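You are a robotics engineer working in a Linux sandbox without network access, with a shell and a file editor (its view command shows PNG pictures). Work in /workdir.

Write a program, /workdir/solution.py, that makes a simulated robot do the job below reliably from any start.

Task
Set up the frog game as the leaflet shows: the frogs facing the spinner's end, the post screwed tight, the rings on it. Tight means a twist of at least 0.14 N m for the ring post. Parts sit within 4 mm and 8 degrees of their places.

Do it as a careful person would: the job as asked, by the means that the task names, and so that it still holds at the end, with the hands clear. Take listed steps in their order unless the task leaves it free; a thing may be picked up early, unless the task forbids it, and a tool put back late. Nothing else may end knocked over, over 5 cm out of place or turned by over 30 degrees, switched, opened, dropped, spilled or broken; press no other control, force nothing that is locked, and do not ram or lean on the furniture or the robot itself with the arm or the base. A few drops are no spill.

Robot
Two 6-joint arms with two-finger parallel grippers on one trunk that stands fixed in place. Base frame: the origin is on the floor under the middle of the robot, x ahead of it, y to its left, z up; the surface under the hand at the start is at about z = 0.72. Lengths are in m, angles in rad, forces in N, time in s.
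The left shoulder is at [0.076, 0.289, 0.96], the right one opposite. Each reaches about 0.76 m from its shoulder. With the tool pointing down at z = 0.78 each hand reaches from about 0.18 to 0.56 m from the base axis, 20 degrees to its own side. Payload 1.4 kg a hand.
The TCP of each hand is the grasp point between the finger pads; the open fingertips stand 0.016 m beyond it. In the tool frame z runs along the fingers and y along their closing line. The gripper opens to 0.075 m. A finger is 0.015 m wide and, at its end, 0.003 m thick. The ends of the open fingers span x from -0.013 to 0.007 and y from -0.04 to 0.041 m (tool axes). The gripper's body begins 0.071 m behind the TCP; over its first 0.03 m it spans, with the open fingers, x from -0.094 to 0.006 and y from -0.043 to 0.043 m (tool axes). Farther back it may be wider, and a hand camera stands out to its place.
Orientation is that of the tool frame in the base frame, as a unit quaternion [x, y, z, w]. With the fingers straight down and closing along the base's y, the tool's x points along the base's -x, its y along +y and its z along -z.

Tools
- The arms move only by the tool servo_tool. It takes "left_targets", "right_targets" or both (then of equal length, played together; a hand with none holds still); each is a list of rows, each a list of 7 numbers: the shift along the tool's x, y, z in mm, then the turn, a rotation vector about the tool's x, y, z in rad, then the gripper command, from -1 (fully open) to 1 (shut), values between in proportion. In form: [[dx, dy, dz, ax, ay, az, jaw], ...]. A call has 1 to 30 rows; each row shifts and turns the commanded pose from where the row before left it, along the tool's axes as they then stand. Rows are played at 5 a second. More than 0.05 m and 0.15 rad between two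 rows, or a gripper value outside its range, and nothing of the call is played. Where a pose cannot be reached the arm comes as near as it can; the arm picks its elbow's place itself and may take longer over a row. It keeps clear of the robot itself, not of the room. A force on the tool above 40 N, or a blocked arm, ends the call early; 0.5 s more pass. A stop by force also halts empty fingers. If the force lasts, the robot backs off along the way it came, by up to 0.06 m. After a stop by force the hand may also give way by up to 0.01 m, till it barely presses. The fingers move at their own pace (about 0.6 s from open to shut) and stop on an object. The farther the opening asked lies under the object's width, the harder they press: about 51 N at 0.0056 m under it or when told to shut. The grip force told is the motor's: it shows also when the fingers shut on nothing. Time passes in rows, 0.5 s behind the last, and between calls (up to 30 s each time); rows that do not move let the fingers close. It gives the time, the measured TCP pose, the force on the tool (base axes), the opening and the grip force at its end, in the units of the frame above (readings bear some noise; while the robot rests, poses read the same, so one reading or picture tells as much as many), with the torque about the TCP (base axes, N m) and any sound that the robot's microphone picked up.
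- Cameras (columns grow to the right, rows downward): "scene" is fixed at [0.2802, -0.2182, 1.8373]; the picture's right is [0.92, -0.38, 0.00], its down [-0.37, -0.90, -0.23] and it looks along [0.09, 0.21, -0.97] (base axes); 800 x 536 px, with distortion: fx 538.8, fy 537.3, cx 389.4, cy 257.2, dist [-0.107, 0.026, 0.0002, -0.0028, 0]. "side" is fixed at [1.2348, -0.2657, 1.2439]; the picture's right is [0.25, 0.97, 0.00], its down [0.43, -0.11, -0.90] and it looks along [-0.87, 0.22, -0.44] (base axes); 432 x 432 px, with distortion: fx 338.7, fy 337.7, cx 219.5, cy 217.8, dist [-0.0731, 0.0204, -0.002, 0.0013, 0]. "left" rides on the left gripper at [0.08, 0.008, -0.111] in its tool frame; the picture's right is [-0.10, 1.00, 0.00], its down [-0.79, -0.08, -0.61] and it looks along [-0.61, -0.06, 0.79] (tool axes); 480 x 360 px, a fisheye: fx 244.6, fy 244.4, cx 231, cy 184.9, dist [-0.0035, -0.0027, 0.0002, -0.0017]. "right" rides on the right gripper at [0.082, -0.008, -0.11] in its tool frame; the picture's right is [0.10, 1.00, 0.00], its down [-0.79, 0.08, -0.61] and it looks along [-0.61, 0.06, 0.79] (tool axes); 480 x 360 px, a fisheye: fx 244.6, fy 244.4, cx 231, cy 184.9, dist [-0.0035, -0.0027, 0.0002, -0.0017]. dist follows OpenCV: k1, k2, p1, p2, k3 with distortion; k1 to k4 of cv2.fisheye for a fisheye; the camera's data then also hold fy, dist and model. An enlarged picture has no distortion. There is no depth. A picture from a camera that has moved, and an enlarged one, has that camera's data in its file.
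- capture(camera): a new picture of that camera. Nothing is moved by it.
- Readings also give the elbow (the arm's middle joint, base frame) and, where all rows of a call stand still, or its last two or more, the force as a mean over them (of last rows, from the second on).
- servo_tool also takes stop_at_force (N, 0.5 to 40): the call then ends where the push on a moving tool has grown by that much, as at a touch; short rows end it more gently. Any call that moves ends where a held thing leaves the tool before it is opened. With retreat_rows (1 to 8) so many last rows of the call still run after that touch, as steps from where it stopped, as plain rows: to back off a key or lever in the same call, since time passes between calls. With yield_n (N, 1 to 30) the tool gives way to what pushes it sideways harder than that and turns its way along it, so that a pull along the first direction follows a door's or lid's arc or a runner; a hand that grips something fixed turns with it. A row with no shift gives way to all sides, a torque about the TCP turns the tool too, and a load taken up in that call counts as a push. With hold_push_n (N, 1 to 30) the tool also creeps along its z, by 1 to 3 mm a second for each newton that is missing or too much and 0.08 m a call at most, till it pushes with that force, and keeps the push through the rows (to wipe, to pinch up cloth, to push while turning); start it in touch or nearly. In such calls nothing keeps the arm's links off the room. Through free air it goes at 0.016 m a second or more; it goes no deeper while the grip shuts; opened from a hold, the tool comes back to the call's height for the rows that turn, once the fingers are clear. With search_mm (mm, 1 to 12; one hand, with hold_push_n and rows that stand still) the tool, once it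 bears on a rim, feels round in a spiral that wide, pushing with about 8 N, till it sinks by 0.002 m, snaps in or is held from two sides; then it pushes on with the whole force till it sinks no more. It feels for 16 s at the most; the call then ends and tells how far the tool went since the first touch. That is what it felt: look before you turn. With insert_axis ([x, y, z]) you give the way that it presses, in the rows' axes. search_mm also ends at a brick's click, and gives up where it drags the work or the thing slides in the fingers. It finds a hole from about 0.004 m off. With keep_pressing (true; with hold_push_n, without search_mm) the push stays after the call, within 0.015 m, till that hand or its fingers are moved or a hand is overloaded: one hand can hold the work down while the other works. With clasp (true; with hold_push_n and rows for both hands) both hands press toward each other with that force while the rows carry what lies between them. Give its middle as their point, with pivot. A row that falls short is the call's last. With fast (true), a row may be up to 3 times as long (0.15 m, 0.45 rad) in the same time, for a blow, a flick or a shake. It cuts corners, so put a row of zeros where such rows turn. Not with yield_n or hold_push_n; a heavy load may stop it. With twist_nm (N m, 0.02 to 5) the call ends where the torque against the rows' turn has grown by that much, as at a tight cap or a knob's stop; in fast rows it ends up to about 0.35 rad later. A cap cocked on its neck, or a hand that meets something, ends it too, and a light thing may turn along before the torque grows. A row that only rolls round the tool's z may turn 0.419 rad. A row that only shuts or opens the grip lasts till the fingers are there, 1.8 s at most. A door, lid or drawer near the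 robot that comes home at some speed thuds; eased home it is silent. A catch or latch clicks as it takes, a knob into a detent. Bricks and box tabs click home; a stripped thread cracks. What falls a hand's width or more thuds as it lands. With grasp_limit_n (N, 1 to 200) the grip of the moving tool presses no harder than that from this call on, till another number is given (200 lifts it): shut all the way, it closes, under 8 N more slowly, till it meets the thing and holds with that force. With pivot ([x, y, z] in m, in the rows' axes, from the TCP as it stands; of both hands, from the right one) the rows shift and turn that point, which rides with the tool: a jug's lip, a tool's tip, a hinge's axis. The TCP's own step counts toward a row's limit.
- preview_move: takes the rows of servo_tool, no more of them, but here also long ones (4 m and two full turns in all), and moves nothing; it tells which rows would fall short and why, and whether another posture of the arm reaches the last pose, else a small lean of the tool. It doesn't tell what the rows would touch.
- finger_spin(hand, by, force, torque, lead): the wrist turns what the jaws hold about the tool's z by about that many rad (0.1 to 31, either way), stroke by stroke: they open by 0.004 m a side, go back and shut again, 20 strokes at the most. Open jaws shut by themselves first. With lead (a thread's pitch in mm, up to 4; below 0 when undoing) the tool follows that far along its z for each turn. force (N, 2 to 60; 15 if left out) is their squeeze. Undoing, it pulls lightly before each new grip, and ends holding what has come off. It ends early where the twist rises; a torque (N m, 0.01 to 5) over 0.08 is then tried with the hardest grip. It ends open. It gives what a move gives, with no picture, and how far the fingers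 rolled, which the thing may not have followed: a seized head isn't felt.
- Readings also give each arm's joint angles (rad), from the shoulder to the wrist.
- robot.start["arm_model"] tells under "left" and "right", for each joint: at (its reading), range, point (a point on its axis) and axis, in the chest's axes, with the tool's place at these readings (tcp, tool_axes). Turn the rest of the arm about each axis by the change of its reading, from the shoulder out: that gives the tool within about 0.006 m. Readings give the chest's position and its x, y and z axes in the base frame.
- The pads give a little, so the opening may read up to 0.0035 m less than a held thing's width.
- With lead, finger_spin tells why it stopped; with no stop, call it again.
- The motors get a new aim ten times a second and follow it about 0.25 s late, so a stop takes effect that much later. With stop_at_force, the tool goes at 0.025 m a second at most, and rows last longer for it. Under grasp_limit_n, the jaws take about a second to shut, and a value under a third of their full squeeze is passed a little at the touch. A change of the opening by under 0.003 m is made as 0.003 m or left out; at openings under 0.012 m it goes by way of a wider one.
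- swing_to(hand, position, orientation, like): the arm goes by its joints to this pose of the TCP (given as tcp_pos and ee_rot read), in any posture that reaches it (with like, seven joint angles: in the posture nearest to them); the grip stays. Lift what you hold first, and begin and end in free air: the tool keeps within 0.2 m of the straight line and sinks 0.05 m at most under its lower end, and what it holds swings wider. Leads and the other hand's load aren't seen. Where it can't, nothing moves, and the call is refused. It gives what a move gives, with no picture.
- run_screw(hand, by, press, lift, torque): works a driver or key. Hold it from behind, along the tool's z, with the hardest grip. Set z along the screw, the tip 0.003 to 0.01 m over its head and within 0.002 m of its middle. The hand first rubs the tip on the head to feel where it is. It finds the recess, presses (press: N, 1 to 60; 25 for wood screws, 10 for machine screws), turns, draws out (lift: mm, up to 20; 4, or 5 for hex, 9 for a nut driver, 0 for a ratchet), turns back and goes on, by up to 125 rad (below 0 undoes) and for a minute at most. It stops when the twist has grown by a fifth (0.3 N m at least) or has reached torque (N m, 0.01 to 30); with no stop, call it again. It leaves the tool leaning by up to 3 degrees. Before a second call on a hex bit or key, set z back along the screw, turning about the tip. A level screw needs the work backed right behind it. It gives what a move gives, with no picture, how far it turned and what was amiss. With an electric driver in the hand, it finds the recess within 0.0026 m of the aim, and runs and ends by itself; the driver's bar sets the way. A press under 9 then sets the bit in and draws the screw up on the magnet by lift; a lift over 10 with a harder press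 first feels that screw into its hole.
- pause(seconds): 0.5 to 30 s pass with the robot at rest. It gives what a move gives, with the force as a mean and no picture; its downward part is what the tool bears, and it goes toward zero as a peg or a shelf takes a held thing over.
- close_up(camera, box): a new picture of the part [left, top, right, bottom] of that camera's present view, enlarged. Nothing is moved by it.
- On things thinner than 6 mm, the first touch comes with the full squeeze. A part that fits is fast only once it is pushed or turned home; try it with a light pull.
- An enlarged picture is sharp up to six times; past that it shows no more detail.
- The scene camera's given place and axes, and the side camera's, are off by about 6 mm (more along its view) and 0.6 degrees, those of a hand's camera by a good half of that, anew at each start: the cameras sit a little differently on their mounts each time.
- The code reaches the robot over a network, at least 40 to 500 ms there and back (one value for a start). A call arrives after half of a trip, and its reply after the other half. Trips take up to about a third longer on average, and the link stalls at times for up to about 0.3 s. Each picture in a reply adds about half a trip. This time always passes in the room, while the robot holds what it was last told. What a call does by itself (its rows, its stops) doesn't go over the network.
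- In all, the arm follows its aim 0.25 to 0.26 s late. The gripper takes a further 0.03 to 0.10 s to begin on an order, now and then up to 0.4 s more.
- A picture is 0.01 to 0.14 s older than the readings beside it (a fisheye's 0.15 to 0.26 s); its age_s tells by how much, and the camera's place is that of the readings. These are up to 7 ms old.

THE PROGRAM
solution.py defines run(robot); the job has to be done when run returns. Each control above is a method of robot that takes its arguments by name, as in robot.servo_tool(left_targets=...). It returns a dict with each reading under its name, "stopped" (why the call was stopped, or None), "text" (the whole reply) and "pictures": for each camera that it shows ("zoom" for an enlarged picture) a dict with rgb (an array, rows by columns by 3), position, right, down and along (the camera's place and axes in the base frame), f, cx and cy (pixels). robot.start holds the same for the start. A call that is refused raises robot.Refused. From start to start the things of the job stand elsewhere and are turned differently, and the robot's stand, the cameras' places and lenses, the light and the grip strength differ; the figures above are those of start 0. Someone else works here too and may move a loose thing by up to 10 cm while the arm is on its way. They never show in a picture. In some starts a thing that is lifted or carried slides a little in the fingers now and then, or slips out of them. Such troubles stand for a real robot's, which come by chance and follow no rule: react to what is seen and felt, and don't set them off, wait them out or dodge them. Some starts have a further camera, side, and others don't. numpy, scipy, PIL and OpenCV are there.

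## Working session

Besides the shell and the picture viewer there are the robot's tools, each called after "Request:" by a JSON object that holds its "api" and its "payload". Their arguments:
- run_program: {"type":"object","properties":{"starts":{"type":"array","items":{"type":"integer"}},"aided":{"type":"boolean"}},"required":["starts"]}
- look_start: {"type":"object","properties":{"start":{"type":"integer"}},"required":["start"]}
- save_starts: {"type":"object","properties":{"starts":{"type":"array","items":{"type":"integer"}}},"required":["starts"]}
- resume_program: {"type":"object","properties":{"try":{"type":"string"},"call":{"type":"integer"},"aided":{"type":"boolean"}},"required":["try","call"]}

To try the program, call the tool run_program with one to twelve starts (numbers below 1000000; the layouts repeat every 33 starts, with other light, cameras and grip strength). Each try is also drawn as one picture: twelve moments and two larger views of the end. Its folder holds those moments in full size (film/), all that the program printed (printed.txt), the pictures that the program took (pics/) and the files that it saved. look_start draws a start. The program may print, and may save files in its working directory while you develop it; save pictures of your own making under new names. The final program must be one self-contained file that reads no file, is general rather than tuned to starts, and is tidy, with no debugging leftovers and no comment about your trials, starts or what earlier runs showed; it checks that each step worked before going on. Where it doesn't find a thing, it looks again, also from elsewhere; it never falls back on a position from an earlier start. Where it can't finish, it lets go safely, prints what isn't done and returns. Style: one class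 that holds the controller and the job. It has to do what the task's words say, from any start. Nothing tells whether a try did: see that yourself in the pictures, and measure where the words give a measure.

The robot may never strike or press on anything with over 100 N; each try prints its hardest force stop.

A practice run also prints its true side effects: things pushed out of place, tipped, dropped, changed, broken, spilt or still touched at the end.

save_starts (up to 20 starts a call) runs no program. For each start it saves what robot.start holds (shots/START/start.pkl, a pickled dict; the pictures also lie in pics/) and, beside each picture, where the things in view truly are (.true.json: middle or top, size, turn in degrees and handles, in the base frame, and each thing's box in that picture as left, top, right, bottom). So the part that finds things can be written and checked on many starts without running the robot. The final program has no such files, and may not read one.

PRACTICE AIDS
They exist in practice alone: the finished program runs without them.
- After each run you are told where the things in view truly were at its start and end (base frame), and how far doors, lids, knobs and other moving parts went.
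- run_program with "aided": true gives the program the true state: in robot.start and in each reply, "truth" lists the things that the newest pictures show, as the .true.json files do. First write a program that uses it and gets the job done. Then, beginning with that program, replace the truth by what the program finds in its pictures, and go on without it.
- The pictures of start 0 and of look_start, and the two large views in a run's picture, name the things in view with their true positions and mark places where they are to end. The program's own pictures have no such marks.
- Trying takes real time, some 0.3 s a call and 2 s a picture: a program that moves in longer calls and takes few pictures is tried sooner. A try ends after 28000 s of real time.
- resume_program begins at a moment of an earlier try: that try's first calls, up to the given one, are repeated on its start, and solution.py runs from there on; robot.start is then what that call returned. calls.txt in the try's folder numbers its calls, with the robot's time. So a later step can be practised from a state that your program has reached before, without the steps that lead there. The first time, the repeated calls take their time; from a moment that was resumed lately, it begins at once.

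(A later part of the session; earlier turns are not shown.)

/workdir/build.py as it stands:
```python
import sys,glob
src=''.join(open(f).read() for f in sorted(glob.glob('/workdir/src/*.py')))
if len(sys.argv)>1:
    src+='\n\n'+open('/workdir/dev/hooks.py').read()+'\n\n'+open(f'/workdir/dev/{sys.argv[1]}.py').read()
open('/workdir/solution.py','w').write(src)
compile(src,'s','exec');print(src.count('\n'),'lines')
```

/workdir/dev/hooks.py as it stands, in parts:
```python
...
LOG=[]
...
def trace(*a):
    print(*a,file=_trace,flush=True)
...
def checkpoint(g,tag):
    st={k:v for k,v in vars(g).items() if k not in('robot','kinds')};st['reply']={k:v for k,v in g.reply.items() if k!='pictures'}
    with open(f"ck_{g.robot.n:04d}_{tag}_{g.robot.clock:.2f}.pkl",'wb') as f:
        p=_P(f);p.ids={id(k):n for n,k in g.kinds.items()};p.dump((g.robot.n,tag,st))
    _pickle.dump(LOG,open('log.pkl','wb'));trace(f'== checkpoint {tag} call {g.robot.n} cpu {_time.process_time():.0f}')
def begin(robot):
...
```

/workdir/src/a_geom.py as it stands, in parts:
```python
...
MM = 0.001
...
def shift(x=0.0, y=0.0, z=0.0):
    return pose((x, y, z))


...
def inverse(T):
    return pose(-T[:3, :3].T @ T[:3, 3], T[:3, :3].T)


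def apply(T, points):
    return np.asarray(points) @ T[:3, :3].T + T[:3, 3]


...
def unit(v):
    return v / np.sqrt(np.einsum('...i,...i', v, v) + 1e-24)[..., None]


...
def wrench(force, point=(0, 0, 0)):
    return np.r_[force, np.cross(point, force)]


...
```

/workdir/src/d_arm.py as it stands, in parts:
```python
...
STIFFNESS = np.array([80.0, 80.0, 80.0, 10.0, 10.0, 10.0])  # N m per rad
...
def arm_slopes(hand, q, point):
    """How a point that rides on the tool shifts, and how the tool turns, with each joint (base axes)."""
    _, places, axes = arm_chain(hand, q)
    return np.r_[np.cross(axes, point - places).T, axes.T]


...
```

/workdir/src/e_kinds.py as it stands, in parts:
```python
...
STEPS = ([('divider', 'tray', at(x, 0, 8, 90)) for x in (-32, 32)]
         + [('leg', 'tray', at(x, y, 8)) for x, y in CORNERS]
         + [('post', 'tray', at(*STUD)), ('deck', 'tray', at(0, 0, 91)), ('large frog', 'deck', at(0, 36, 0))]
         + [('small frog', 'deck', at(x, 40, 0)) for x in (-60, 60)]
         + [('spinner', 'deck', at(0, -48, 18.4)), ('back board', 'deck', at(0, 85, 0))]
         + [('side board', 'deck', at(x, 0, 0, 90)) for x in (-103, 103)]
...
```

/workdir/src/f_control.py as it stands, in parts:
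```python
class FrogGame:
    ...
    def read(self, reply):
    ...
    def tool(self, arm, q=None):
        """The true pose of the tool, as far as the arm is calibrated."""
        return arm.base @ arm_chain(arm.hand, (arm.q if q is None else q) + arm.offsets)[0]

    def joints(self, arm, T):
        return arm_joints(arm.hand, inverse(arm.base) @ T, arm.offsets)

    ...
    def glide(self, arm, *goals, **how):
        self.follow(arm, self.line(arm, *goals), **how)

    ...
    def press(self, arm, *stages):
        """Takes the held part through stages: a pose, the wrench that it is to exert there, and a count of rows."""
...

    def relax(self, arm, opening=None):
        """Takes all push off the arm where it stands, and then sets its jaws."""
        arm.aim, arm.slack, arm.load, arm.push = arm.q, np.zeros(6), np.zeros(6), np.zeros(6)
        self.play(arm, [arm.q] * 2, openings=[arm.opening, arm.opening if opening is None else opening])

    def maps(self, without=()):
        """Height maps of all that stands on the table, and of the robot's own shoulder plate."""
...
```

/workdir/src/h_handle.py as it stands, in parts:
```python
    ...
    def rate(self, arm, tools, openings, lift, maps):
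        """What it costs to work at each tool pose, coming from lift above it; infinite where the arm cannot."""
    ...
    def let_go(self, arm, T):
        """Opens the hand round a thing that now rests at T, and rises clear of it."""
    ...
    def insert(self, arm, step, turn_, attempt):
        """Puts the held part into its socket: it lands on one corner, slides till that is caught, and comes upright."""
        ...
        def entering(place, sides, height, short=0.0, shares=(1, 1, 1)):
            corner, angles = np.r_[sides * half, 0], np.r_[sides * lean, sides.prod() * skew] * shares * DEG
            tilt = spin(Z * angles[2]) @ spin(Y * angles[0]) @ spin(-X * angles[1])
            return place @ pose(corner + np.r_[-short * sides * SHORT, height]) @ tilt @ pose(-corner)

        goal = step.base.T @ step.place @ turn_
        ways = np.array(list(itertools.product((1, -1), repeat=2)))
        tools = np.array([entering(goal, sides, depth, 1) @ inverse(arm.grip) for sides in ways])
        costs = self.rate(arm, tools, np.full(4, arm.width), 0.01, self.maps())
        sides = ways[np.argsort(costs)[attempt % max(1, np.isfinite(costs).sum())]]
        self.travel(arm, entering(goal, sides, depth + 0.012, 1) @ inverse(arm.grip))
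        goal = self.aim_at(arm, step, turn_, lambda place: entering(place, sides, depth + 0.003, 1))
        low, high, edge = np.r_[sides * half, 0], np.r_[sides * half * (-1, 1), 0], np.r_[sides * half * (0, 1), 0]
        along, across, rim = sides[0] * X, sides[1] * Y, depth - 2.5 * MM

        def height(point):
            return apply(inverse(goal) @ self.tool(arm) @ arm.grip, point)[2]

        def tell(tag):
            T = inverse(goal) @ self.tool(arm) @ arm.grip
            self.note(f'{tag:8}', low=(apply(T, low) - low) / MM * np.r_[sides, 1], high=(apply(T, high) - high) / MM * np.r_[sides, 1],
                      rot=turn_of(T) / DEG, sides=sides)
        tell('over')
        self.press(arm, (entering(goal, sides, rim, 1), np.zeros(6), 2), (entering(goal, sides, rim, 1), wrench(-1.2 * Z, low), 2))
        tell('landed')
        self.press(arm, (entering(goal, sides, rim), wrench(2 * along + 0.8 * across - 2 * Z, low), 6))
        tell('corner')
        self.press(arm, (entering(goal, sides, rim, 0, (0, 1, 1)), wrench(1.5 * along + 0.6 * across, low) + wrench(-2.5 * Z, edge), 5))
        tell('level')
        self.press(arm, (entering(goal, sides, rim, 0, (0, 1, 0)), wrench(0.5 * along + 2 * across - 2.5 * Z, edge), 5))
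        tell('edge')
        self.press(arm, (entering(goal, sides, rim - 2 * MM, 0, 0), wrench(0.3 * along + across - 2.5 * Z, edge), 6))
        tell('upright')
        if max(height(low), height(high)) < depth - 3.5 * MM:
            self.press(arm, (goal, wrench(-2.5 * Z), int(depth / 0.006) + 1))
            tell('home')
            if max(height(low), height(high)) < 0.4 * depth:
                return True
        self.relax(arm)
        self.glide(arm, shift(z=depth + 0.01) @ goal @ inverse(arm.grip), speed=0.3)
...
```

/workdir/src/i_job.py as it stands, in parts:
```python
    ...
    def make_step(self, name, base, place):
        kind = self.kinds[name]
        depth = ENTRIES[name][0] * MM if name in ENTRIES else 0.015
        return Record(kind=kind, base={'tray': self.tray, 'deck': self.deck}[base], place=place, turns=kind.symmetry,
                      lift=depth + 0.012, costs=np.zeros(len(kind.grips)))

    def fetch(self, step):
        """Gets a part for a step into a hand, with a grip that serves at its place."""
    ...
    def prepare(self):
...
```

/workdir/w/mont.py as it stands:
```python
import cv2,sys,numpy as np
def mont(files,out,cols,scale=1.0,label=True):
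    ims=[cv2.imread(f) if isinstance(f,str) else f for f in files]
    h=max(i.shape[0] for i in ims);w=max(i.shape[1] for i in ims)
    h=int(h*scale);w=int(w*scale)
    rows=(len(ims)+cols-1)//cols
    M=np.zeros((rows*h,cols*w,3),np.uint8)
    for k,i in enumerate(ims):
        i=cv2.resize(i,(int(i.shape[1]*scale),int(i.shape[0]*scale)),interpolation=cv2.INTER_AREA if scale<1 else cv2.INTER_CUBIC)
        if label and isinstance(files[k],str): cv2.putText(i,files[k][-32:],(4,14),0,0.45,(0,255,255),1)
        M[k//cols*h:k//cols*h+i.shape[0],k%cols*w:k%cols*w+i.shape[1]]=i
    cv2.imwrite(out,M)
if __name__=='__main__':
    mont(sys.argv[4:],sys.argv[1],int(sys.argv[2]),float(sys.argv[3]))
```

```bash
cd /workdir && grep -v "spot\|cal sup\|mount" runs/023_start0/trace.txt | cut -c1-200
```

```text
[23 48s] misfits m=[0.47 0.63 1.28 0.8  1.28] off=[  8.78   6.7    9.83  52.75 -17.62  57.37] base=[ 25.23   1.93  -1.89   1.73 -10.39   0.  ]
[35 79s] misfits m=[1.13 0.66 0.85 0.54 0.92] off=[-10.9   11.53   0.23  73.23  13.07 124.88] base=[ 27.81  -4.22  -6.83  -4.22 -10.99   0.  ]
== checkpoint 0 call 35 cpu 25
[35 79s] plan divider hand=right cost=1.33 rest=False tilt=18.0
[37 84s] locate divider sup=0.90 n=153 sh=1.00 off=[-18.16  -1.9    7.47   0.02   0.64   0.12]
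[37 84s] plan divider hand=right cost=1.29 rest=False tilt=18.0
[39 86s] locate divider sup=0.90 n=184 sh=1.00 off=[14.9  -0.28 -0.5  -0.93  0.68 -0.1 ]
[39 86s] plan divider hand=right cost=1.39 rest=False tilt=18.0
[41 89s] locate divider sup=0.90 n=184 sh=1.00 off=[ 0.61 -1.63 -2.69 -0.59 -0.13 -0.15]
[43 92s] at grip miss=[ 0.34 -0.62 -0.47 -0.08 -0.18 -0.36]
[44 93s] shut width=5.0 miss=[ 0.48  0.16 -0.22 -0.24 -0.09 -0.26]
== checkpoint held call 45 cpu 26
[47 98s] held divider sup=0.83 n=114 sh=0.62 off=[ 0.42  0.   -0.53 -0.32 -0.14  0.11] slid=False
[47 98s] locate tray sup=0.91 n=561 sh=0.60 off=[-1.18  0.34 -0.08  0.17  0.17 -0.08]
[48 100s] over     low=[-3.84 -2.02 30.06] high=[-3.74 -4.05 35.64] rot=[19.82  1.63 -0.94] sides=[ 1 -1]
[49 101s] landed   low=[-7.38 -1.91 22.19] high=[-7.23 -3.9  29.49] rot=[19.76  2.17 -1.02] sides=[ 1 -1]
[50 103s] corner   low=[-4.82  1.29 21.43] high=[-4.67 -0.19 28.68] rot=[19.49  2.18 -0.85] sides=[ 1 -1]
[51 105s] level    low=[-4.23  0.35 22.5 ] high=[-4.19 -0.98 25.73] rot=[20.02  0.93 -0.59] sides=[ 1 -1]
[52 107s] edge     low=[-5.03  0.8  21.58] high=[-5.    0.13 25.06] rot=[20.2   1.05 -0.4 ] sides=[ 1 -1]
[53 109s] upright  low=[-5.17  1.96 21.8 ] high=[-5.12  0.94 25.67] rot=[ 0.54  1.22 -0.33] sides=[ 1 -1]
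RESULT 0 False
[57 114s] held divider sup=0.82 n=112 sh=0.61 off=[-0.02 -0.04 -0.34 -0.23  0.4   0.04] slid=False
[57 114s] locate tray sup=0.88 n=566 sh=0.61 off=[ 0.78  0.62 -0.17  0.21  0.12 -0.21]
[58 116s] over     low=[-2.36 -2.22 30.91] high=[-2.29 -5.28 34.87] rot=[19.92 -1.06  1.17] sides=[-1 -1]
[59 118s] landed   low=[-3.05 -1.38 22.59] high=[-2.97 -3.27 27.64] rot=[19.79 -1.47  0.86] sides=[-1 -1]
[60 120s] corner   low=[ 2.51 -1.6  22.81] high=[ 2.6  -4.44 27.84] rot=[20.28 -1.41  1.16] sides=[-1 -1]
[61 121s] level    low=[ 2.01 -0.57 22.82] high=[ 2.02 -1.94 21.39] rot=[20.11  0.52  0.35] sides=[-1 -1]
[62 123s] edge     low=[ 1.17  0.37 21.86] high=[ 1.17 -0.11 21.13] rot=[19.99  0.25  0.11] sides=[-1 -1]
[63 125s] upright  low=[ 2.19  1.6  16.76] high=[ 2.19  1.24 15.74] rot=[0.08 0.32 0.11] sides=[-1 -1]
[64 127s] home     low=[ 1.98  0.31 -1.01] high=[ 1.98  0.39 -2.25] rot=[-0.02  0.39 -0.02] sides=[-1 -1]
RESULT 1 True
[68 132s] held divider sup=0.85 n=114 sh=0.62 off=[ 0.45  0.07 -1.03 -0.14  0.17  0.11] slid=False
[68 132s] locate tray sup=0.89 n=571 sh=0.61 off=[ 0.49 -0.13 -0.25  0.07  0.14  0.04]
[69 135s] over     low=[-2.81 -1.27 31.32] high=[-2.72 -4.43 36.38] rot=[19.88  1.4  -1.26] sides=[ 1 -1]
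[70 136s] landed   low=[-11.67  -1.76  17.62] high=[-11.4   -2.59  27.45] rot=[19.54  3.02 -0.79] sides=[ 1 -1]
[71 138s] corner   low=[-6.14  2.71 17.45] high=[-5.91  1.38 26.39] rot=[19.1   2.72 -0.88] sides=[ 1 -1]
[72 140s] level    low=[-6.79  2.02 21.6 ] high=[-6.72 -0.52 26.24] rot=[19.77  1.31 -1.04] sides=[ 1 -1]
[73 142s] edge     low=[-7.19  3.38 19.48] high=[-7.1   1.15 24.89] rot=[19.73  1.57 -0.99] sides=[ 1 -1]
[74 144s] upright  low=[-7.56  2.5  20.89] high=[-7.5   2.08 25.81] rot=[-0.02  1.55 -0.13] sides=[ 1 -1]
RESULT 2 False
[78 148s] held divider sup=0.79 n=113 sh=0.61 off=[ 0.08 -0.11 -0.32 -0.29  0.18 -0.  ] slid=False
[78 148s] locate tray sup=0.89 n=566 sh=0.61 off=[-0.26  0.49 -0.22  0.2   0.13 -0.07]
[79 150s] over     low=[-3.35 -1.55 30.4 ] high=[-3.28 -3.32 35.23] rot=[19.69 -1.41  0.81] sides=[-1 -1]
[80 152s] landed   low=[-2.72 -1.67 22.47] high=[-2.63 -4.03 27.43] rot=[19.57 -1.42  1.  ] sides=[-1 -1]
[81 154s] corner   low=[ 2.69 -1.9  23.12] high=[ 2.77 -5.29 27.55] rot=[20.17 -1.19  1.3 ] sides=[-1 -1]
[82 156s] level    low=[ 1.97  0.24 24.9 ] high=[ 1.99 -2.34 24.57] rot=[19.77  0.24  0.79] sides=[-1 -1]
[83 157s] edge     low=[ 2.12  0.86 24.19] high=[ 2.12  0.8  23.35] rot=[19.74  0.27 -0.03] sides=[-1 -1]
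[84 159s] upright  low=[ 2.61  1.61 17.55] high=[ 2.63  1.67 15.32] rot=[-0.    0.7  -0.02] sides=[-1 -1]
[85 161s] home     low=[ 2.48  0.01 -0.48] high=[ 2.49 -0.19 -2.19] rot=[-0.03  0.54  0.06] sides=[-1 -1]
RESULT 3 True
[89 166s] held divider sup=0.84 n=114 sh=0.62 off=[ 0.65  0.07 -0.97 -0.2  -0.1   0.12] slid=False
[89 166s] locate tray sup=0.90 n=565 sh=0.60 off=[-0.37 -0.32 -0.11  0.14  0.17  0.  ]
[91 169s] over     low=[-3.06 -2.22 31.09] high=[-2.97 -4.36 36.53] rot=[19.94  1.58 -0.97] sides=[ 1 -1]
[92 171s] landed   low=[-8.11 -3.27 21.27] high=[-7.94 -5.5  28.79] rot=[20.12  2.22 -1.11] sides=[ 1 -1]
[93 173s] corner   low=[-5.09  0.04 21.25] high=[-4.94 -1.3  28.52] rot=[19.65  2.2  -0.81] sides=[ 1 -1]
[94 175s] level    low=[-5.62 -2.08 22.39] high=[-5.58 -2.96 25.8 ] rot=[20.2   1.02 -0.46] sides=[ 1 -1]
[95 176s] edge     low=[-5.41 -0.11 20.87] high=[-5.37 -0.95 24.69] rot=[20.2   1.14 -0.47] sides=[ 1 -1]
[96 178s] upright  low=[-5.94  0.15 21.7 ] high=[-5.9  -0.51 25.56] rot=[ 0.86  1.21 -0.22] sides=[ 1 -1]
RESULT 4 False
[100 183s] held divider sup=0.83 n=113 sh=0.61 off=[-0.09 -0.01 -0.28 -0.27  0.37  0.07] slid=False
[100 183s] locate tray sup=0.88 n=567 sh=0.61 off=[ 0.4   0.4  -0.13  0.2   0.18 -0.05]
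[101 185s] over     low=[-2.49 -1.9  31.78] high=[-2.42 -4.35 36.27] rot=[19.86 -1.26  1.01] sides=[-1 -1]
[102 187s] landed   low=[-2.03 -2.94 26.08] high=[-1.96 -5.4  30.57] rot=[19.81 -1.27  1.01] sides=[-1 -1]
[103 189s] corner   low=[ 3.32 -1.63 23.9 ] high=[ 3.4  -5.31 27.99] rot=[20.25 -1.07  1.38] sides=[-1 -1]
[104 190s] level    low=[ 1.91  0.23 24.83] high=[ 1.93 -2.32 24.66] rot=[20.03  0.19  0.79] sides=[-1 -1]
[105 192s] edge     low=[ 1.9   0.34 23.53] high=[ 1.9   0.01 22.84] rot=[19.93  0.23  0.06] sides=[-1 -1]
[106 194s] upright  low=[ 3.15  1.03 17.21] high=[ 3.16  0.7  15.77] rot=[-0.3   0.45  0.11] sides=[-1 -1]
[107 196s] home     low=[ 2.46  0.42 -0.77] high=[ 2.47  0.05 -2.18] rot=[-0.12  0.44  0.12] sides=[-1 -1]
RESULT 5 True
[111 201s] held divider sup=0.84 n=114 sh=0.62 off=[ 0.45  0.04 -0.94 -0.19  0.15  0.1 ] slid=False
[111 201s] locate tray sup=0.90 n=572 sh=0.61 off=[ 0.4  -0.21 -0.32  0.14  0.1  -0.  ]
[112 203s] over     low=[-3.35 -2.82 31.7 ] high=[-3.27 -5.49 36.46] rot=[20.    1.33 -1.09] sides=[ 1 -1]
[113 205s] landed   low=[-7.05 -3.26 21.88] high=[-6.92 -4.5  28.8 ] rot=[20.12  2.09 -0.77] sides=[ 1 -1]
[114 207s] corner   low=[-4.35 -0.2  21.48] high=[-4.19 -1.02 29.15] rot=[19.57  2.35 -0.67] sides=[ 1 -1]
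[115 209s] level    low=[-4.53 -2.07 22.72] high=[-4.49 -2.58 26.1 ] rot=[20.04  1.03 -0.35] sides=[ 1 -1]
[116 210s] edge     low=[-4.68 -0.74 21.78] high=[-4.64 -1.15 25.19] rot=[20.24  1.04 -0.32] sides=[ 1 -1]
[117 212s] upright  low=[-6.25 -1.07 21.97] high=[-6.21 -0.52 25.45] rot=[0.39 1.1  0.17] sides=[ 1 -1]
RESULT 6 False
[121 217s] held divider sup=0.81 n=112 sh=0.61 off=[-0.05 -0.11 -0.38 -0.29  0.35  0.02] slid=False
[121 217s] locate tray sup=0.90 n=564 sh=0.61 off=[ 0.06  0.16 -0.07  0.2   0.07 -0.03]
[123 220s] over     low=[-4.51 -2.72 31.55] high=[-4.42 -4.84 37.08] rot=[19.89 -1.61  0.96] sides=[-1 -1]
[124 222s] landed   low=[-2.17 -2.39 22.73] high=[-2.1  -4.55 27.36] rot=[19.87 -1.32  0.93] sides=[-1 -1]
[125 224s] corner   low=[ 2.6  -2.17 23.13] high=[ 2.68 -5.05 27.66] rot=[20.29 -1.25  1.15] sides=[-1 -1]
[126 226s] level    low=[ 2.06 -0.38 25.14] high=[ 2.08 -3.02 24.96] rot=[19.96  0.2   0.81] sides=[-1 -1]
[127 227s] edge     low=[ 1.7   0.12 24.42] high=[ 1.7  -0.   23.64] rot=[19.94  0.25 -0.  ] sides=[-1 -1]
[128 229s] upright  low=[ 2.56  1.27 17.06] high=[ 2.57  1.16 15.4 ] rot=[0.01 0.52 0.03] sides=[-1 -1]
[129 231s] home     low=[ 1.75  0.36 -0.94] high=[ 1.76  0.75 -2.6 ] rot=[ 0.04  0.52 -0.12] sides=[-1 -1]
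RESULT 7 True
```

```bash
cd /workdir && python3 - <<'E'
def sub(f,a,b,n=1):
    s=open(f).read();assert s.count(a)>=1,(f,a);open(f,'w').write(s.replace(a,b) if n==0 else s.replace(a,b,n))
f='src/h_handle.py'
sub(f,"self.press(arm, (entering(goal, sides, rim, 1), np.zeros(6), 2), (entering(goal, sides, rim, 1), wrench(-1.2 * Z, low), 2))",
 "self.press(arm, (entering(goal, sides, rim, 1), np.zeros(6), 4))")
sub(f,"depth - 2.5 * MM\n","depth - 4.5 * MM\n")
sub(f,"wrench(2 * along + 0.8 * across - 2 * Z, low), 6)","wrench(3.2 * along + 0.8 * across - 1.5 * Z, low), 7)")
sub(f,"wrench(1.5 * along + 0.6 * across, low) + wrench(-2.5 * Z, edge)","wrench(3.2 * along + 0.6 * across, low) + wrench(-2 * Z, edge)")
sub(f,"entering(goal, sides, rim - 2 * MM, 0, 0)","entering(goal, sides, rim, 0, 0)")
E
cat > dev/p8.py <<'E'
INDEX=0;COUNT=8
def run(robot):
    g,tag=begin(robot)
    try:
        if tag is None:g.prepare();checkpoint(g,0)
        step=g.make_step(*STEPS[INDEX])
        if tag!='held':
            plan=g.fetch(step)
            g.held_plan=Record(turn=plan.turn,hand=plan.arm.hand)
            checkpoint(g,'held')
        plan=g.held_plan;arm=[a for a in g.arms if a.hand==plan.hand][0]
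        for k in range(COUNT):
            ok=g.insert(arm,step,plan.turn,k);trace('RESULT',k,ok)
            if ok:
                g.relax(arm);g.glide(arm,shift(z=0.04)@g.tool(arm),speed=0.3)
    except RuntimeError as e: print('FAILED',e);trace(_tb.format_exc())
    finally:_pickle.dump(LOG,open('log.pkl','wb'))
E
python3 build.py p8; python3 w/mont.py /tmp/m.png 3 0.6 runs/023_start0/v0037.jpg runs/023_start0/v0039.jpg runs/023_start0/v0047.jpg
```

```text
1733 lines
```

Request:
{"api": "resume_program", "payload": {"try": "023_start0", "call": 45}}

```text
start 0: the program ran to its end; ended at 254 s after 91 calls; force stops 0; side effects: rana divider0 is still touched; picture: runs/024_start0/film.png
truly, at the start (base frame, m): green game deck middle [0.474, 0.294, 0.76], turned -96.0 degrees; blue lane divider middle [0.555, -0.171, 0.748], turned -13.0 degrees; red side board middle [0.538, -0.245, 0.763], turned -13.0 degrees; blue lane divider middle [0.546, -0.208, 0.748], turned -13.0 degrees; red side board middle [0.529, -0.282, 0.763], turned -13.0 degrees; yellow back board middle [0.521, -0.319, 0.783], turned -13.0 degrees; game leg middle [0.284, 0.327, 0.77], turned -82.0 degrees; game leg middle [0.291, 0.275, 0.77], turned -82.0 degrees; game leg middle [0.298, 0.224, 0.77], turned -82.0 degrees; game leg middle [0.305, 0.172, 0.77], turned -82.0 degrees; large brass frog middle [0.628, -0.41, 0.749], turned 162.0 degrees; small brass frog middle [0.416, -0.392, 0.742], turned 47.0 degrees; small brass frog middle [0.408, -0.178, 0.742], turned -52.0 degrees; paddle spinner middle [0.341, -0.357, 0.73], turned -96.0 degrees; brass throwing ring middle [0.332, -0.254, 0.724], turned -20.0 degrees; brass throwing ring middle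 [0.554, -0.459, 0.724], turned -103.0 degrees
truly, at the end (base frame, m): green game deck middle [0.474, 0.294, 0.76], turned -96.0 degrees; blue lane divider middle [0.456, 0.033, 0.794], turned 0.0 degrees; red side board middle [0.538, -0.245, 0.763], turned -13.0 degrees; blue lane divider middle [0.546, -0.208, 0.748], turned -13.0 degrees; red side board middle [0.529, -0.282, 0.763], turned -13.0 degrees; yellow back board middle [0.521, -0.319, 0.783], turned -13.0 degrees; game leg middle [0.284, 0.327, 0.77], turned -82.0 degrees; game leg middle [0.291, 0.275, 0.77], turned -82.0 degrees; game leg middle [0.298, 0.224, 0.77], turned -82.0 degrees; game leg middle [0.305, 0.172, 0.77], turned -82.0 degrees; large brass frog middle [0.628, -0.41, 0.749], turned 162.0 degrees; small brass frog middle [0.416, -0.392, 0.742], turned 47.0 degrees; small brass frog middle [0.408, -0.178, 0.742], turned -52.0 degrees; paddle spinner middle [0.341, -0.357, 0.73], turned -96.0 degrees; brass throwing ring middle [0.332, -0.254, 0.724], turned -20.0 degrees; brass throwing ring middle [0.554, -0.459, 0.724], turned -103.0 degrees
```

View /tmp/m.png

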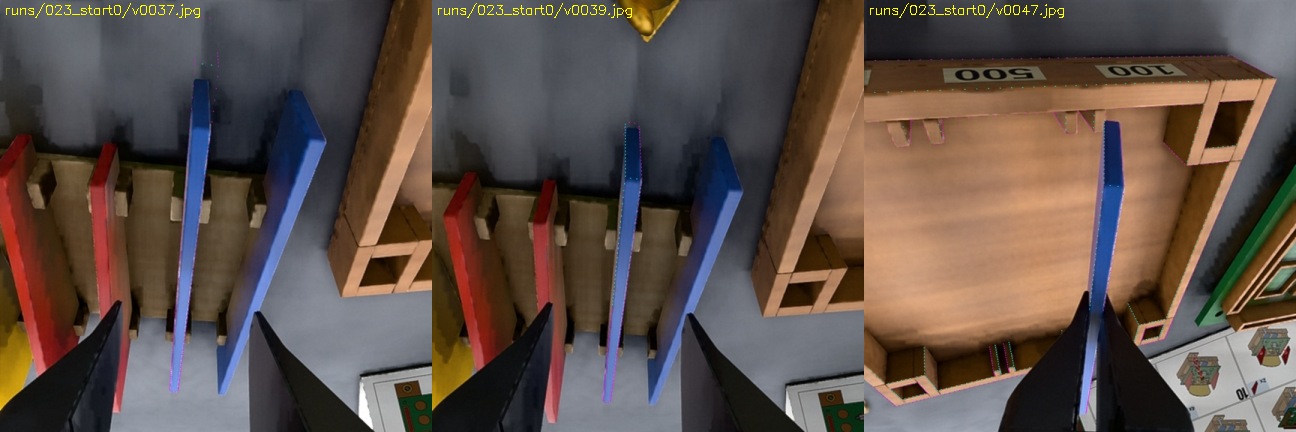

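```bash
cd /workdir && grep -v "held div\|locate" runs/024_start0/trace.txt | cut -c1-200
```

```text
resumed /workdir/runs/023_start0/ck_0045_held_95.00.pkl
[48 102s] over     low=[-3.83 -1.81 29.77] high=[-3.72 -3.9  35.57] rot=[19.82  1.69 -0.97] sides=[ 1 -1]
[49 104s] landed   low=[-3.37 -2.74 25.17] high=[-3.27 -5.06 30.58] rot=[19.92  1.56 -1.02] sides=[ 1 -1]
[50 106s] corner   low=[19.39 12.09 29.15] high=[19.68  2.81 24.8 ] rot=[19.15 -1.85 -2.67] sides=[ 1 -1]
[51 107s] level    low=[20.87  8.84 32.05] high=[21.46 -0.13 20.62] rot=[19.28 -4.04 -2.2 ] sides=[ 1 -1]
[52 109s] edge     low=[13.97  9.96 25.27] high=[14.23  5.59 16.63] rot=[18.35 -2.92 -0.93] sides=[ 1 -1]
[53 111s] upright  low=[ 7.98 10.97 25.39] high=[ 8.06  8.19 20.67] rot=[-1.39 -1.48 -0.9 ] sides=[ 1 -1]
RESULT 0 False
[58 120s] over     low=[-3.56 -3.47 31.65] high=[-3.48 -5.52 36.57] rot=[20.16 -1.42  0.91] sides=[-1 -1]
[59 121s] landed   low=[-5.54 -3.1  26.19] high=[-5.43 -4.85 32.52] rot=[20.23 -1.87  0.9 ] sides=[-1 -1]
[60 124s] corner   low=[ 3.43 -2.25 22.08] high=[ 3.48 -5.44 25.33] rot=[20.55 -0.83  1.18] sides=[-1 -1]
[61 125s] level    low=[ 4.19 -1.44 21.59] high=[ 4.23 -3.98 19.06] rot=[20.26  0.93  0.65] sides=[-1 -1]
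[62 127s] edge     low=[ 1.32  0.15 21.68] high=[ 1.33 -0.81 20.67] rot=[20.23  0.37  0.24] sides=[-1 -1]
[63 129s] upright  low=[ 2.88  1.16 18.16] high=[ 2.9   0.56 15.85] rot=[-0.14  0.72  0.19] sides=[-1 -1]
[64 131s] home     low=[ 1.99  0.19 -0.77] high=[ 1.99 -0.13 -2.61] rot=[0.02 0.58 0.1 ] sides=[-1 -1]
RESULT 1 True
[69 140s] over     low=[-3.31 -2.37 31.71] high=[-3.24 -4.5  36.21] rot=[19.91  1.28 -0.91] sides=[ 1 -1]
[70 142s] landed   low=[-3.8  -1.61 23.42] high=[-3.7  -3.87 29.04] rot=[19.89  1.63 -1.01] sides=[ 1 -1]
[71 144s] corner   low=[ 2.54  1.07 24.41] high=[ 2.6  -1.53 28.53] rot=[19.77  1.14 -1.03] sides=[ 1 -1]
[72 145s] level    low=[ 2.53  0.2  25.77] high=[ 2.55 -2.3  24.79] rot=[20.15 -0.44 -0.73] sides=[ 1 -1]
[73 147s] edge     low=[-0.86 -0.06 20.6 ] high=[-0.86 -0.38 20.89] rot=[19.82  0.07 -0.12] sides=[ 1 -1]
[74 149s] upright  low=[-1.1   1.25 16.28] high=[-1.09  1.27 18.15] rot=[-0.02  0.59  0.01] sides=[ 1 -1]
[75 151s] home     low=[-1.24 -0.04 -2.15] high=[-1.23 -0.14 -0.68] rot=[ 0.03  0.46 -0.03] sides=[ 1 -1]
RESULT 2 True
[83 162s] over     low=[-3.47 -2.87 30.45] high=[-3.37 -5.08 36.13] rot=[20.23 -1.65  1.  ] sides=[-1 -1]
[84 163s] landed   low=[-3.18 -2.89 26.36] high=[-3.07 -5.2  32.27] rot=[20.17 -1.71  1.05] sides=[-1 -1]
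[85 165s] corner   low=[ 3.88 -1.58 22.05] high=[ 3.94 -5.07 24.71] rot=[20.27 -0.63  1.24] sides=[-1 -1]
[86 167s] level    low=[ 3.92 -1.35 22.  ] high=[ 3.95 -3.6  19.57] rot=[20.36  0.88  0.57] sides=[-1 -1]
[87 169s] edge     low=[ 1.45  0.27 21.91] high=[ 1.46 -0.65 20.55] rot=[20.09  0.48  0.21] sides=[-1 -1]
[88 171s] upright  low=[ 3.08  1.32 17.33] high=[ 3.09  0.56 15.41] rot=[-0.14  0.6   0.24] sides=[-1 -1]
[89 172s] home     low=[ 2.29  0.41 -0.89] high=[ 2.31  0.24 -3.04] rot=[-0.13  0.68  0.05] sides=[-1 -1]
RESULT 3 True
[94 180s] over     low=[-3.36 -1.78 30.86] high=[-3.26 -3.76 36.67] rot=[19.9   1.7  -0.93] sides=[ 1 -1]
[95 181s] landed   low=[-2.93 -2.87 25.01] high=[-2.85 -5.03 29.92] rot=[20.01  1.41 -0.94] sides=[ 1 -1]
[96 183s] corner   low=[ 2.32  0.95 24.15] high=[ 2.37 -1.57 27.61] rot=[19.65  0.94 -0.97] sides=[ 1 -1]
[97 185s] level    low=[ 2.65 -0.24 26.45] high=[ 2.67 -2.72 25.24] rot=[20.05 -0.51 -0.71] sides=[ 1 -1]
[98 187s] edge     low=[-0.1  -0.4  22.21] high=[-0.1  -0.68 21.24] rot=[19.94 -0.32 -0.03] sides=[ 1 -1]
[99 189s] upright  low=[-1.28  0.31 17.42] high=[-1.27  0.64 18.55] rot=[0.22 0.36 0.1 ] sides=[ 1 -1]
[100 190s] home     low=[-1.35 -0.36 -1.35] high=[-1.34 -0.53 -0.22] rot=[ 0.04  0.36 -0.05] sides=[ 1 -1]
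RESULT 4 True
[107 203s] over     low=[-3.59 -3.08 31.49] high=[-3.51 -5.69 36.54] rot=[20.29 -1.43  1.09] sides=[-1 -1]
[108 205s] landed   low=[-4.47 -3.75 26.3 ] high=[-4.37 -6.14 31.95] rot=[20.35 -1.62  1.06] sides=[-1 -1]
[109 207s] corner   low=[ 4.26 -1.76 21.68] high=[ 4.32 -5.59 24.34] rot=[20.23 -0.62  1.34] sides=[-1 -1]
[110 209s] level    low=[ 4.11 -1.38 22.14] high=[ 4.14 -3.74 19.71] rot=[20.47  0.89  0.6 ] sides=[-1 -1]
[111 210s] edge     low=[ 1.9   0.35 22.01] high=[ 1.91 -0.73 20.35] rot=[20.19  0.58  0.25] sides=[-1 -1]
[112 212s] upright  low=[ 3.03  1.8  18.  ] high=[ 3.05  1.11 15.42] rot=[-0.12  0.81  0.22] sides=[-1 -1]
[113 214s] home     low=[ 2.49  0.91 -1.1 ] high=[ 2.51  0.34 -3.04] rot=[0.   0.61 0.18] sides=[-1 -1]
RESULT 5 True
[118 223s] over     low=[-2.95 -1.16 31.35] high=[-2.87 -3.6  36.01] rot=[19.86  1.32 -1.02] sides=[ 1 -1]
[119 225s] landed   low=[-4.02 -2.7  24.32] high=[-3.92 -5.34 29.73] rot=[20.04  1.54 -1.12] sides=[ 1 -1]
[120 227s] corner   low=[ 3.27  0.55 25.41] high=[ 3.31 -2.1  28.36] rot=[19.79  0.77 -0.99] sides=[ 1 -1]
[121 229s] level    low=[17.88  5.43 30.48] high=[18.35 -1.83 19.55] rot=[19.58 -3.8  -1.68] sides=[ 1 -1]
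[122 230s] edge     low=[11.85  5.58 25.41] high=[12.06  3.32 16.99] rot=[18.55 -2.74 -0.28] sides=[ 1 -1]
[123 232s] upright  low=[ 8.29  8.07 26.02] high=[ 8.38  6.4  20.43] rot=[-1.18 -1.75 -0.54] sides=[ 1 -1]
RESULT 6 False
[128 240s] over     low=[-3.52 -1.71 30.81] high=[-3.44 -3.32 35.83] rot=[19.96 -1.48  0.77] sides=[-1 -1]
[129 241s] landed   low=[-2.18 -1.79 23.33] high=[-2.1  -4.27 28.2 ] rot=[19.73 -1.38  1.03] sides=[-1 -1]
[130 243s] corner   low=[ 3.64 -2.54 21.74] high=[ 3.7  -6.32 24.59] rot=[20.2  -0.68  1.34] sides=[-1 -1]
[131 245s] level    low=[ 4.04 -1.54 21.91] high=[ 4.08 -4.2  18.98] rot=[20.22  1.06  0.67] sides=[-1 -1]
[132 247s] edge     low=[ 1.71  0.06 21.88] high=[ 1.72 -1.12 20.65] rot=[20.16  0.45  0.3 ] sides=[-1 -1]
[133 248s] upright  low=[ 2.74  1.64 18.17] high=[ 2.75  0.98 16.53] rot=[-0.04  0.52  0.21] sides=[-1 -1]
[134 250s] home     low=[ 2.32  0.43 -0.77] high=[ 2.33 -0.02 -3.09] rot=[-0.03  0.73  0.14] sides=[-1 -1]
RESULT 7 True
```

```bash
cd /workdir && python3 - <<'E'
def sub(f,a,b,n=1):
    s=open(f).read();assert s.count(a)>=1,(f,a);open(f,'w').write(s.replace(a,b) if n==0 else s.replace(a,b,n))
f='src/h_handle.py'
sub(f,"""        self.press(arm, (entering(goal, sides, rim), wrench(3.2 * along + 0.8 * across - 1.5 * Z, low), 7))
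""","""        self.press(arm, (entering(goal, sides, rim, -0.3), wrench(0.8 * along + 0.4 * across - 1.6 * Z, low), 4),
                   (entering(goal, sides, rim, -0.5), wrench(3 * along + 0.8 * across - 1.8 * Z, low), 4))
""")
sub(f,"(entering(goal, sides, rim, 0, (0, 1, 1)), wrench(3.2 * along + 0.6 * across, low) + wrench(-2 * Z, edge), 5)","(entering(goal, sides, rim, -0.5, (0, 1, 1)), wrench(2.5 * along + 0.6 * across, low) + wrench(-2.8 * Z, edge), 5)")
sub(f,"""        costs = self.rate(arm, tools, np.full(4, arm.width), 0.01, self.maps())
""","""        costs = self.rate(arm, tools, np.full(4, arm.width), 0.01, self.maps())
        for k, sides in enumerate(ways):
            give = self.give(arm, tools[k], apply(goal, np.r_[sides * half, 0])) @ goal[:3, :2] @ (sides * (1, 0.5))
            costs[k] += 3 * unit(give)[2]
""")
sub('src/f_control.py','''    def relax(''','''    def give(self, arm, tool, point):
        """How far a point that rides on the tool yields for each newton (base axes)."""
        slopes = arm_slopes(arm.hand, self.joints(arm, tool)[0] + arm.offsets, apply(inverse(arm.base), point))[:3]
        return slopes / STIFFNESS @ slopes.T

    def relax(''')
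E
cat > dev/p11.py <<'E'
def run(robot):
    g,tag=begin(robot)
    try:
        if tag is None:g.prepare();checkpoint(g,0)
        for index,count in ((0,4),(1,1),(2,4),(3,1),(4,4),(5,2)):
            step=g.make_step(*STEPS[index])
            plan=g.fetch(step);arm=plan.arm
            for k in range(count+3):
                ok=g.insert(arm,step,plan.turn,k);trace('RESULT',index,k,ok)
                if ok and k>=count-1:break
                if ok:
                    g.relax(arm);g.glide(arm,shift(z=0.04)@g.tool(arm),speed=0.3)
            g.let_go(arm, step.base.T @ step.place @ plan.turn);plan.thing.placed=True
            checkpoint(g,index+1)
    except RuntimeError as e: print('FAILED',e);trace(_tb.format_exc())
    finally:_pickle.dump(LOG,open('log.pkl','wb'))
E
python3 build.py p11
```

```text
1741 lines
```

Request:
{"api": "resume_program", "payload": {"try": "023_start0", "call": 35}}

```text
start 0: the program ran to its end; ended at 532 s after 249 calls; force stops 0; side effects: none; picture: runs/025_start0/film.png
truly, at the start (base frame, m): green game deck middle [0.474, 0.294, 0.76], turned -96.0 degrees; blue lane divider middle [0.555, -0.171, 0.748], turned -13.0 degrees; red side board middle [0.538, -0.245, 0.763], turned -13.0 degrees; blue lane divider middle [0.546, -0.208, 0.748], turned -13.0 degrees; red side board middle [0.529, -0.282, 0.763], turned -13.0 degrees; yellow back board middle [0.521, -0.319, 0.783], turned -13.0 degrees; game leg middle [0.284, 0.327, 0.77], turned -82.0 degrees; game leg middle [0.291, 0.275, 0.77], turned -82.0 degrees; game leg middle [0.298, 0.224, 0.77], turned -82.0 degrees; game leg middle [0.305, 0.172, 0.77], turned -82.0 degrees; large brass frog middle [0.628, -0.41, 0.749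], turned 162.0 degrees; small brass frog middle [0.416, -0.392, 0.742], turned 47.0 degrees; small brass frog middle [0.408, -0.178, 0.742], turned -52.0 degrees; paddle spinner middle [0.341, -0.357, 0.73], turned -96.0 degrees; brass throwing ring middle [0.332, -0.254, 0.724], turned -20.0 degrees; brass throwing ring middle [0.554, -0.459, 0.724], turned -103.0 degrees
truly, at the end (base frame, m): green game deck middle [0.474, 0.294, 0.76], turned -96.0 degrees; blue lane divider middle [0.454, -0.032, 0.752], turned 0.0 degrees; red side board middle [0.538, -0.245, 0.763], turned -13.0 degrees; blue lane divider middle [0.454, 0.032, 0.752], turned 0.0 degrees; red side board middle [0.529, -0.282, 0.763], turned -13.0 degrees; yellow back board middle [0.521, -0.319, 0.783], turned -13.0 degrees; game leg middle [0.372, 0.103, 0.775], turned -180.0 degrees; game leg middle [0.372, -0.103, 0.775], turned -89.0 degrees; game leg middle [0.538, -0.103, 0.775], turned -180.0 degrees; game leg middle [0.538, 0.103, 0.775], turned 1.0 degrees; large brass frog middle [0.628, -0.41, 0.749], turned 162.0 degrees; small brass frog middle [0.416, -0.392, 0.742], turned 47.0 degrees; small brass frog middle [0.408, -0.178, 0.742], turned -52.0 degrees; paddle spinner middle [0.341, -0.357, 0.73], turned -96.0 degrees; brass throwing ring middle [0.332, -0.254, 0.724], turned -20.0 degrees; brass throwing ring middle [0.554, -0.459, 0.724], turned -103.0 degrees
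```

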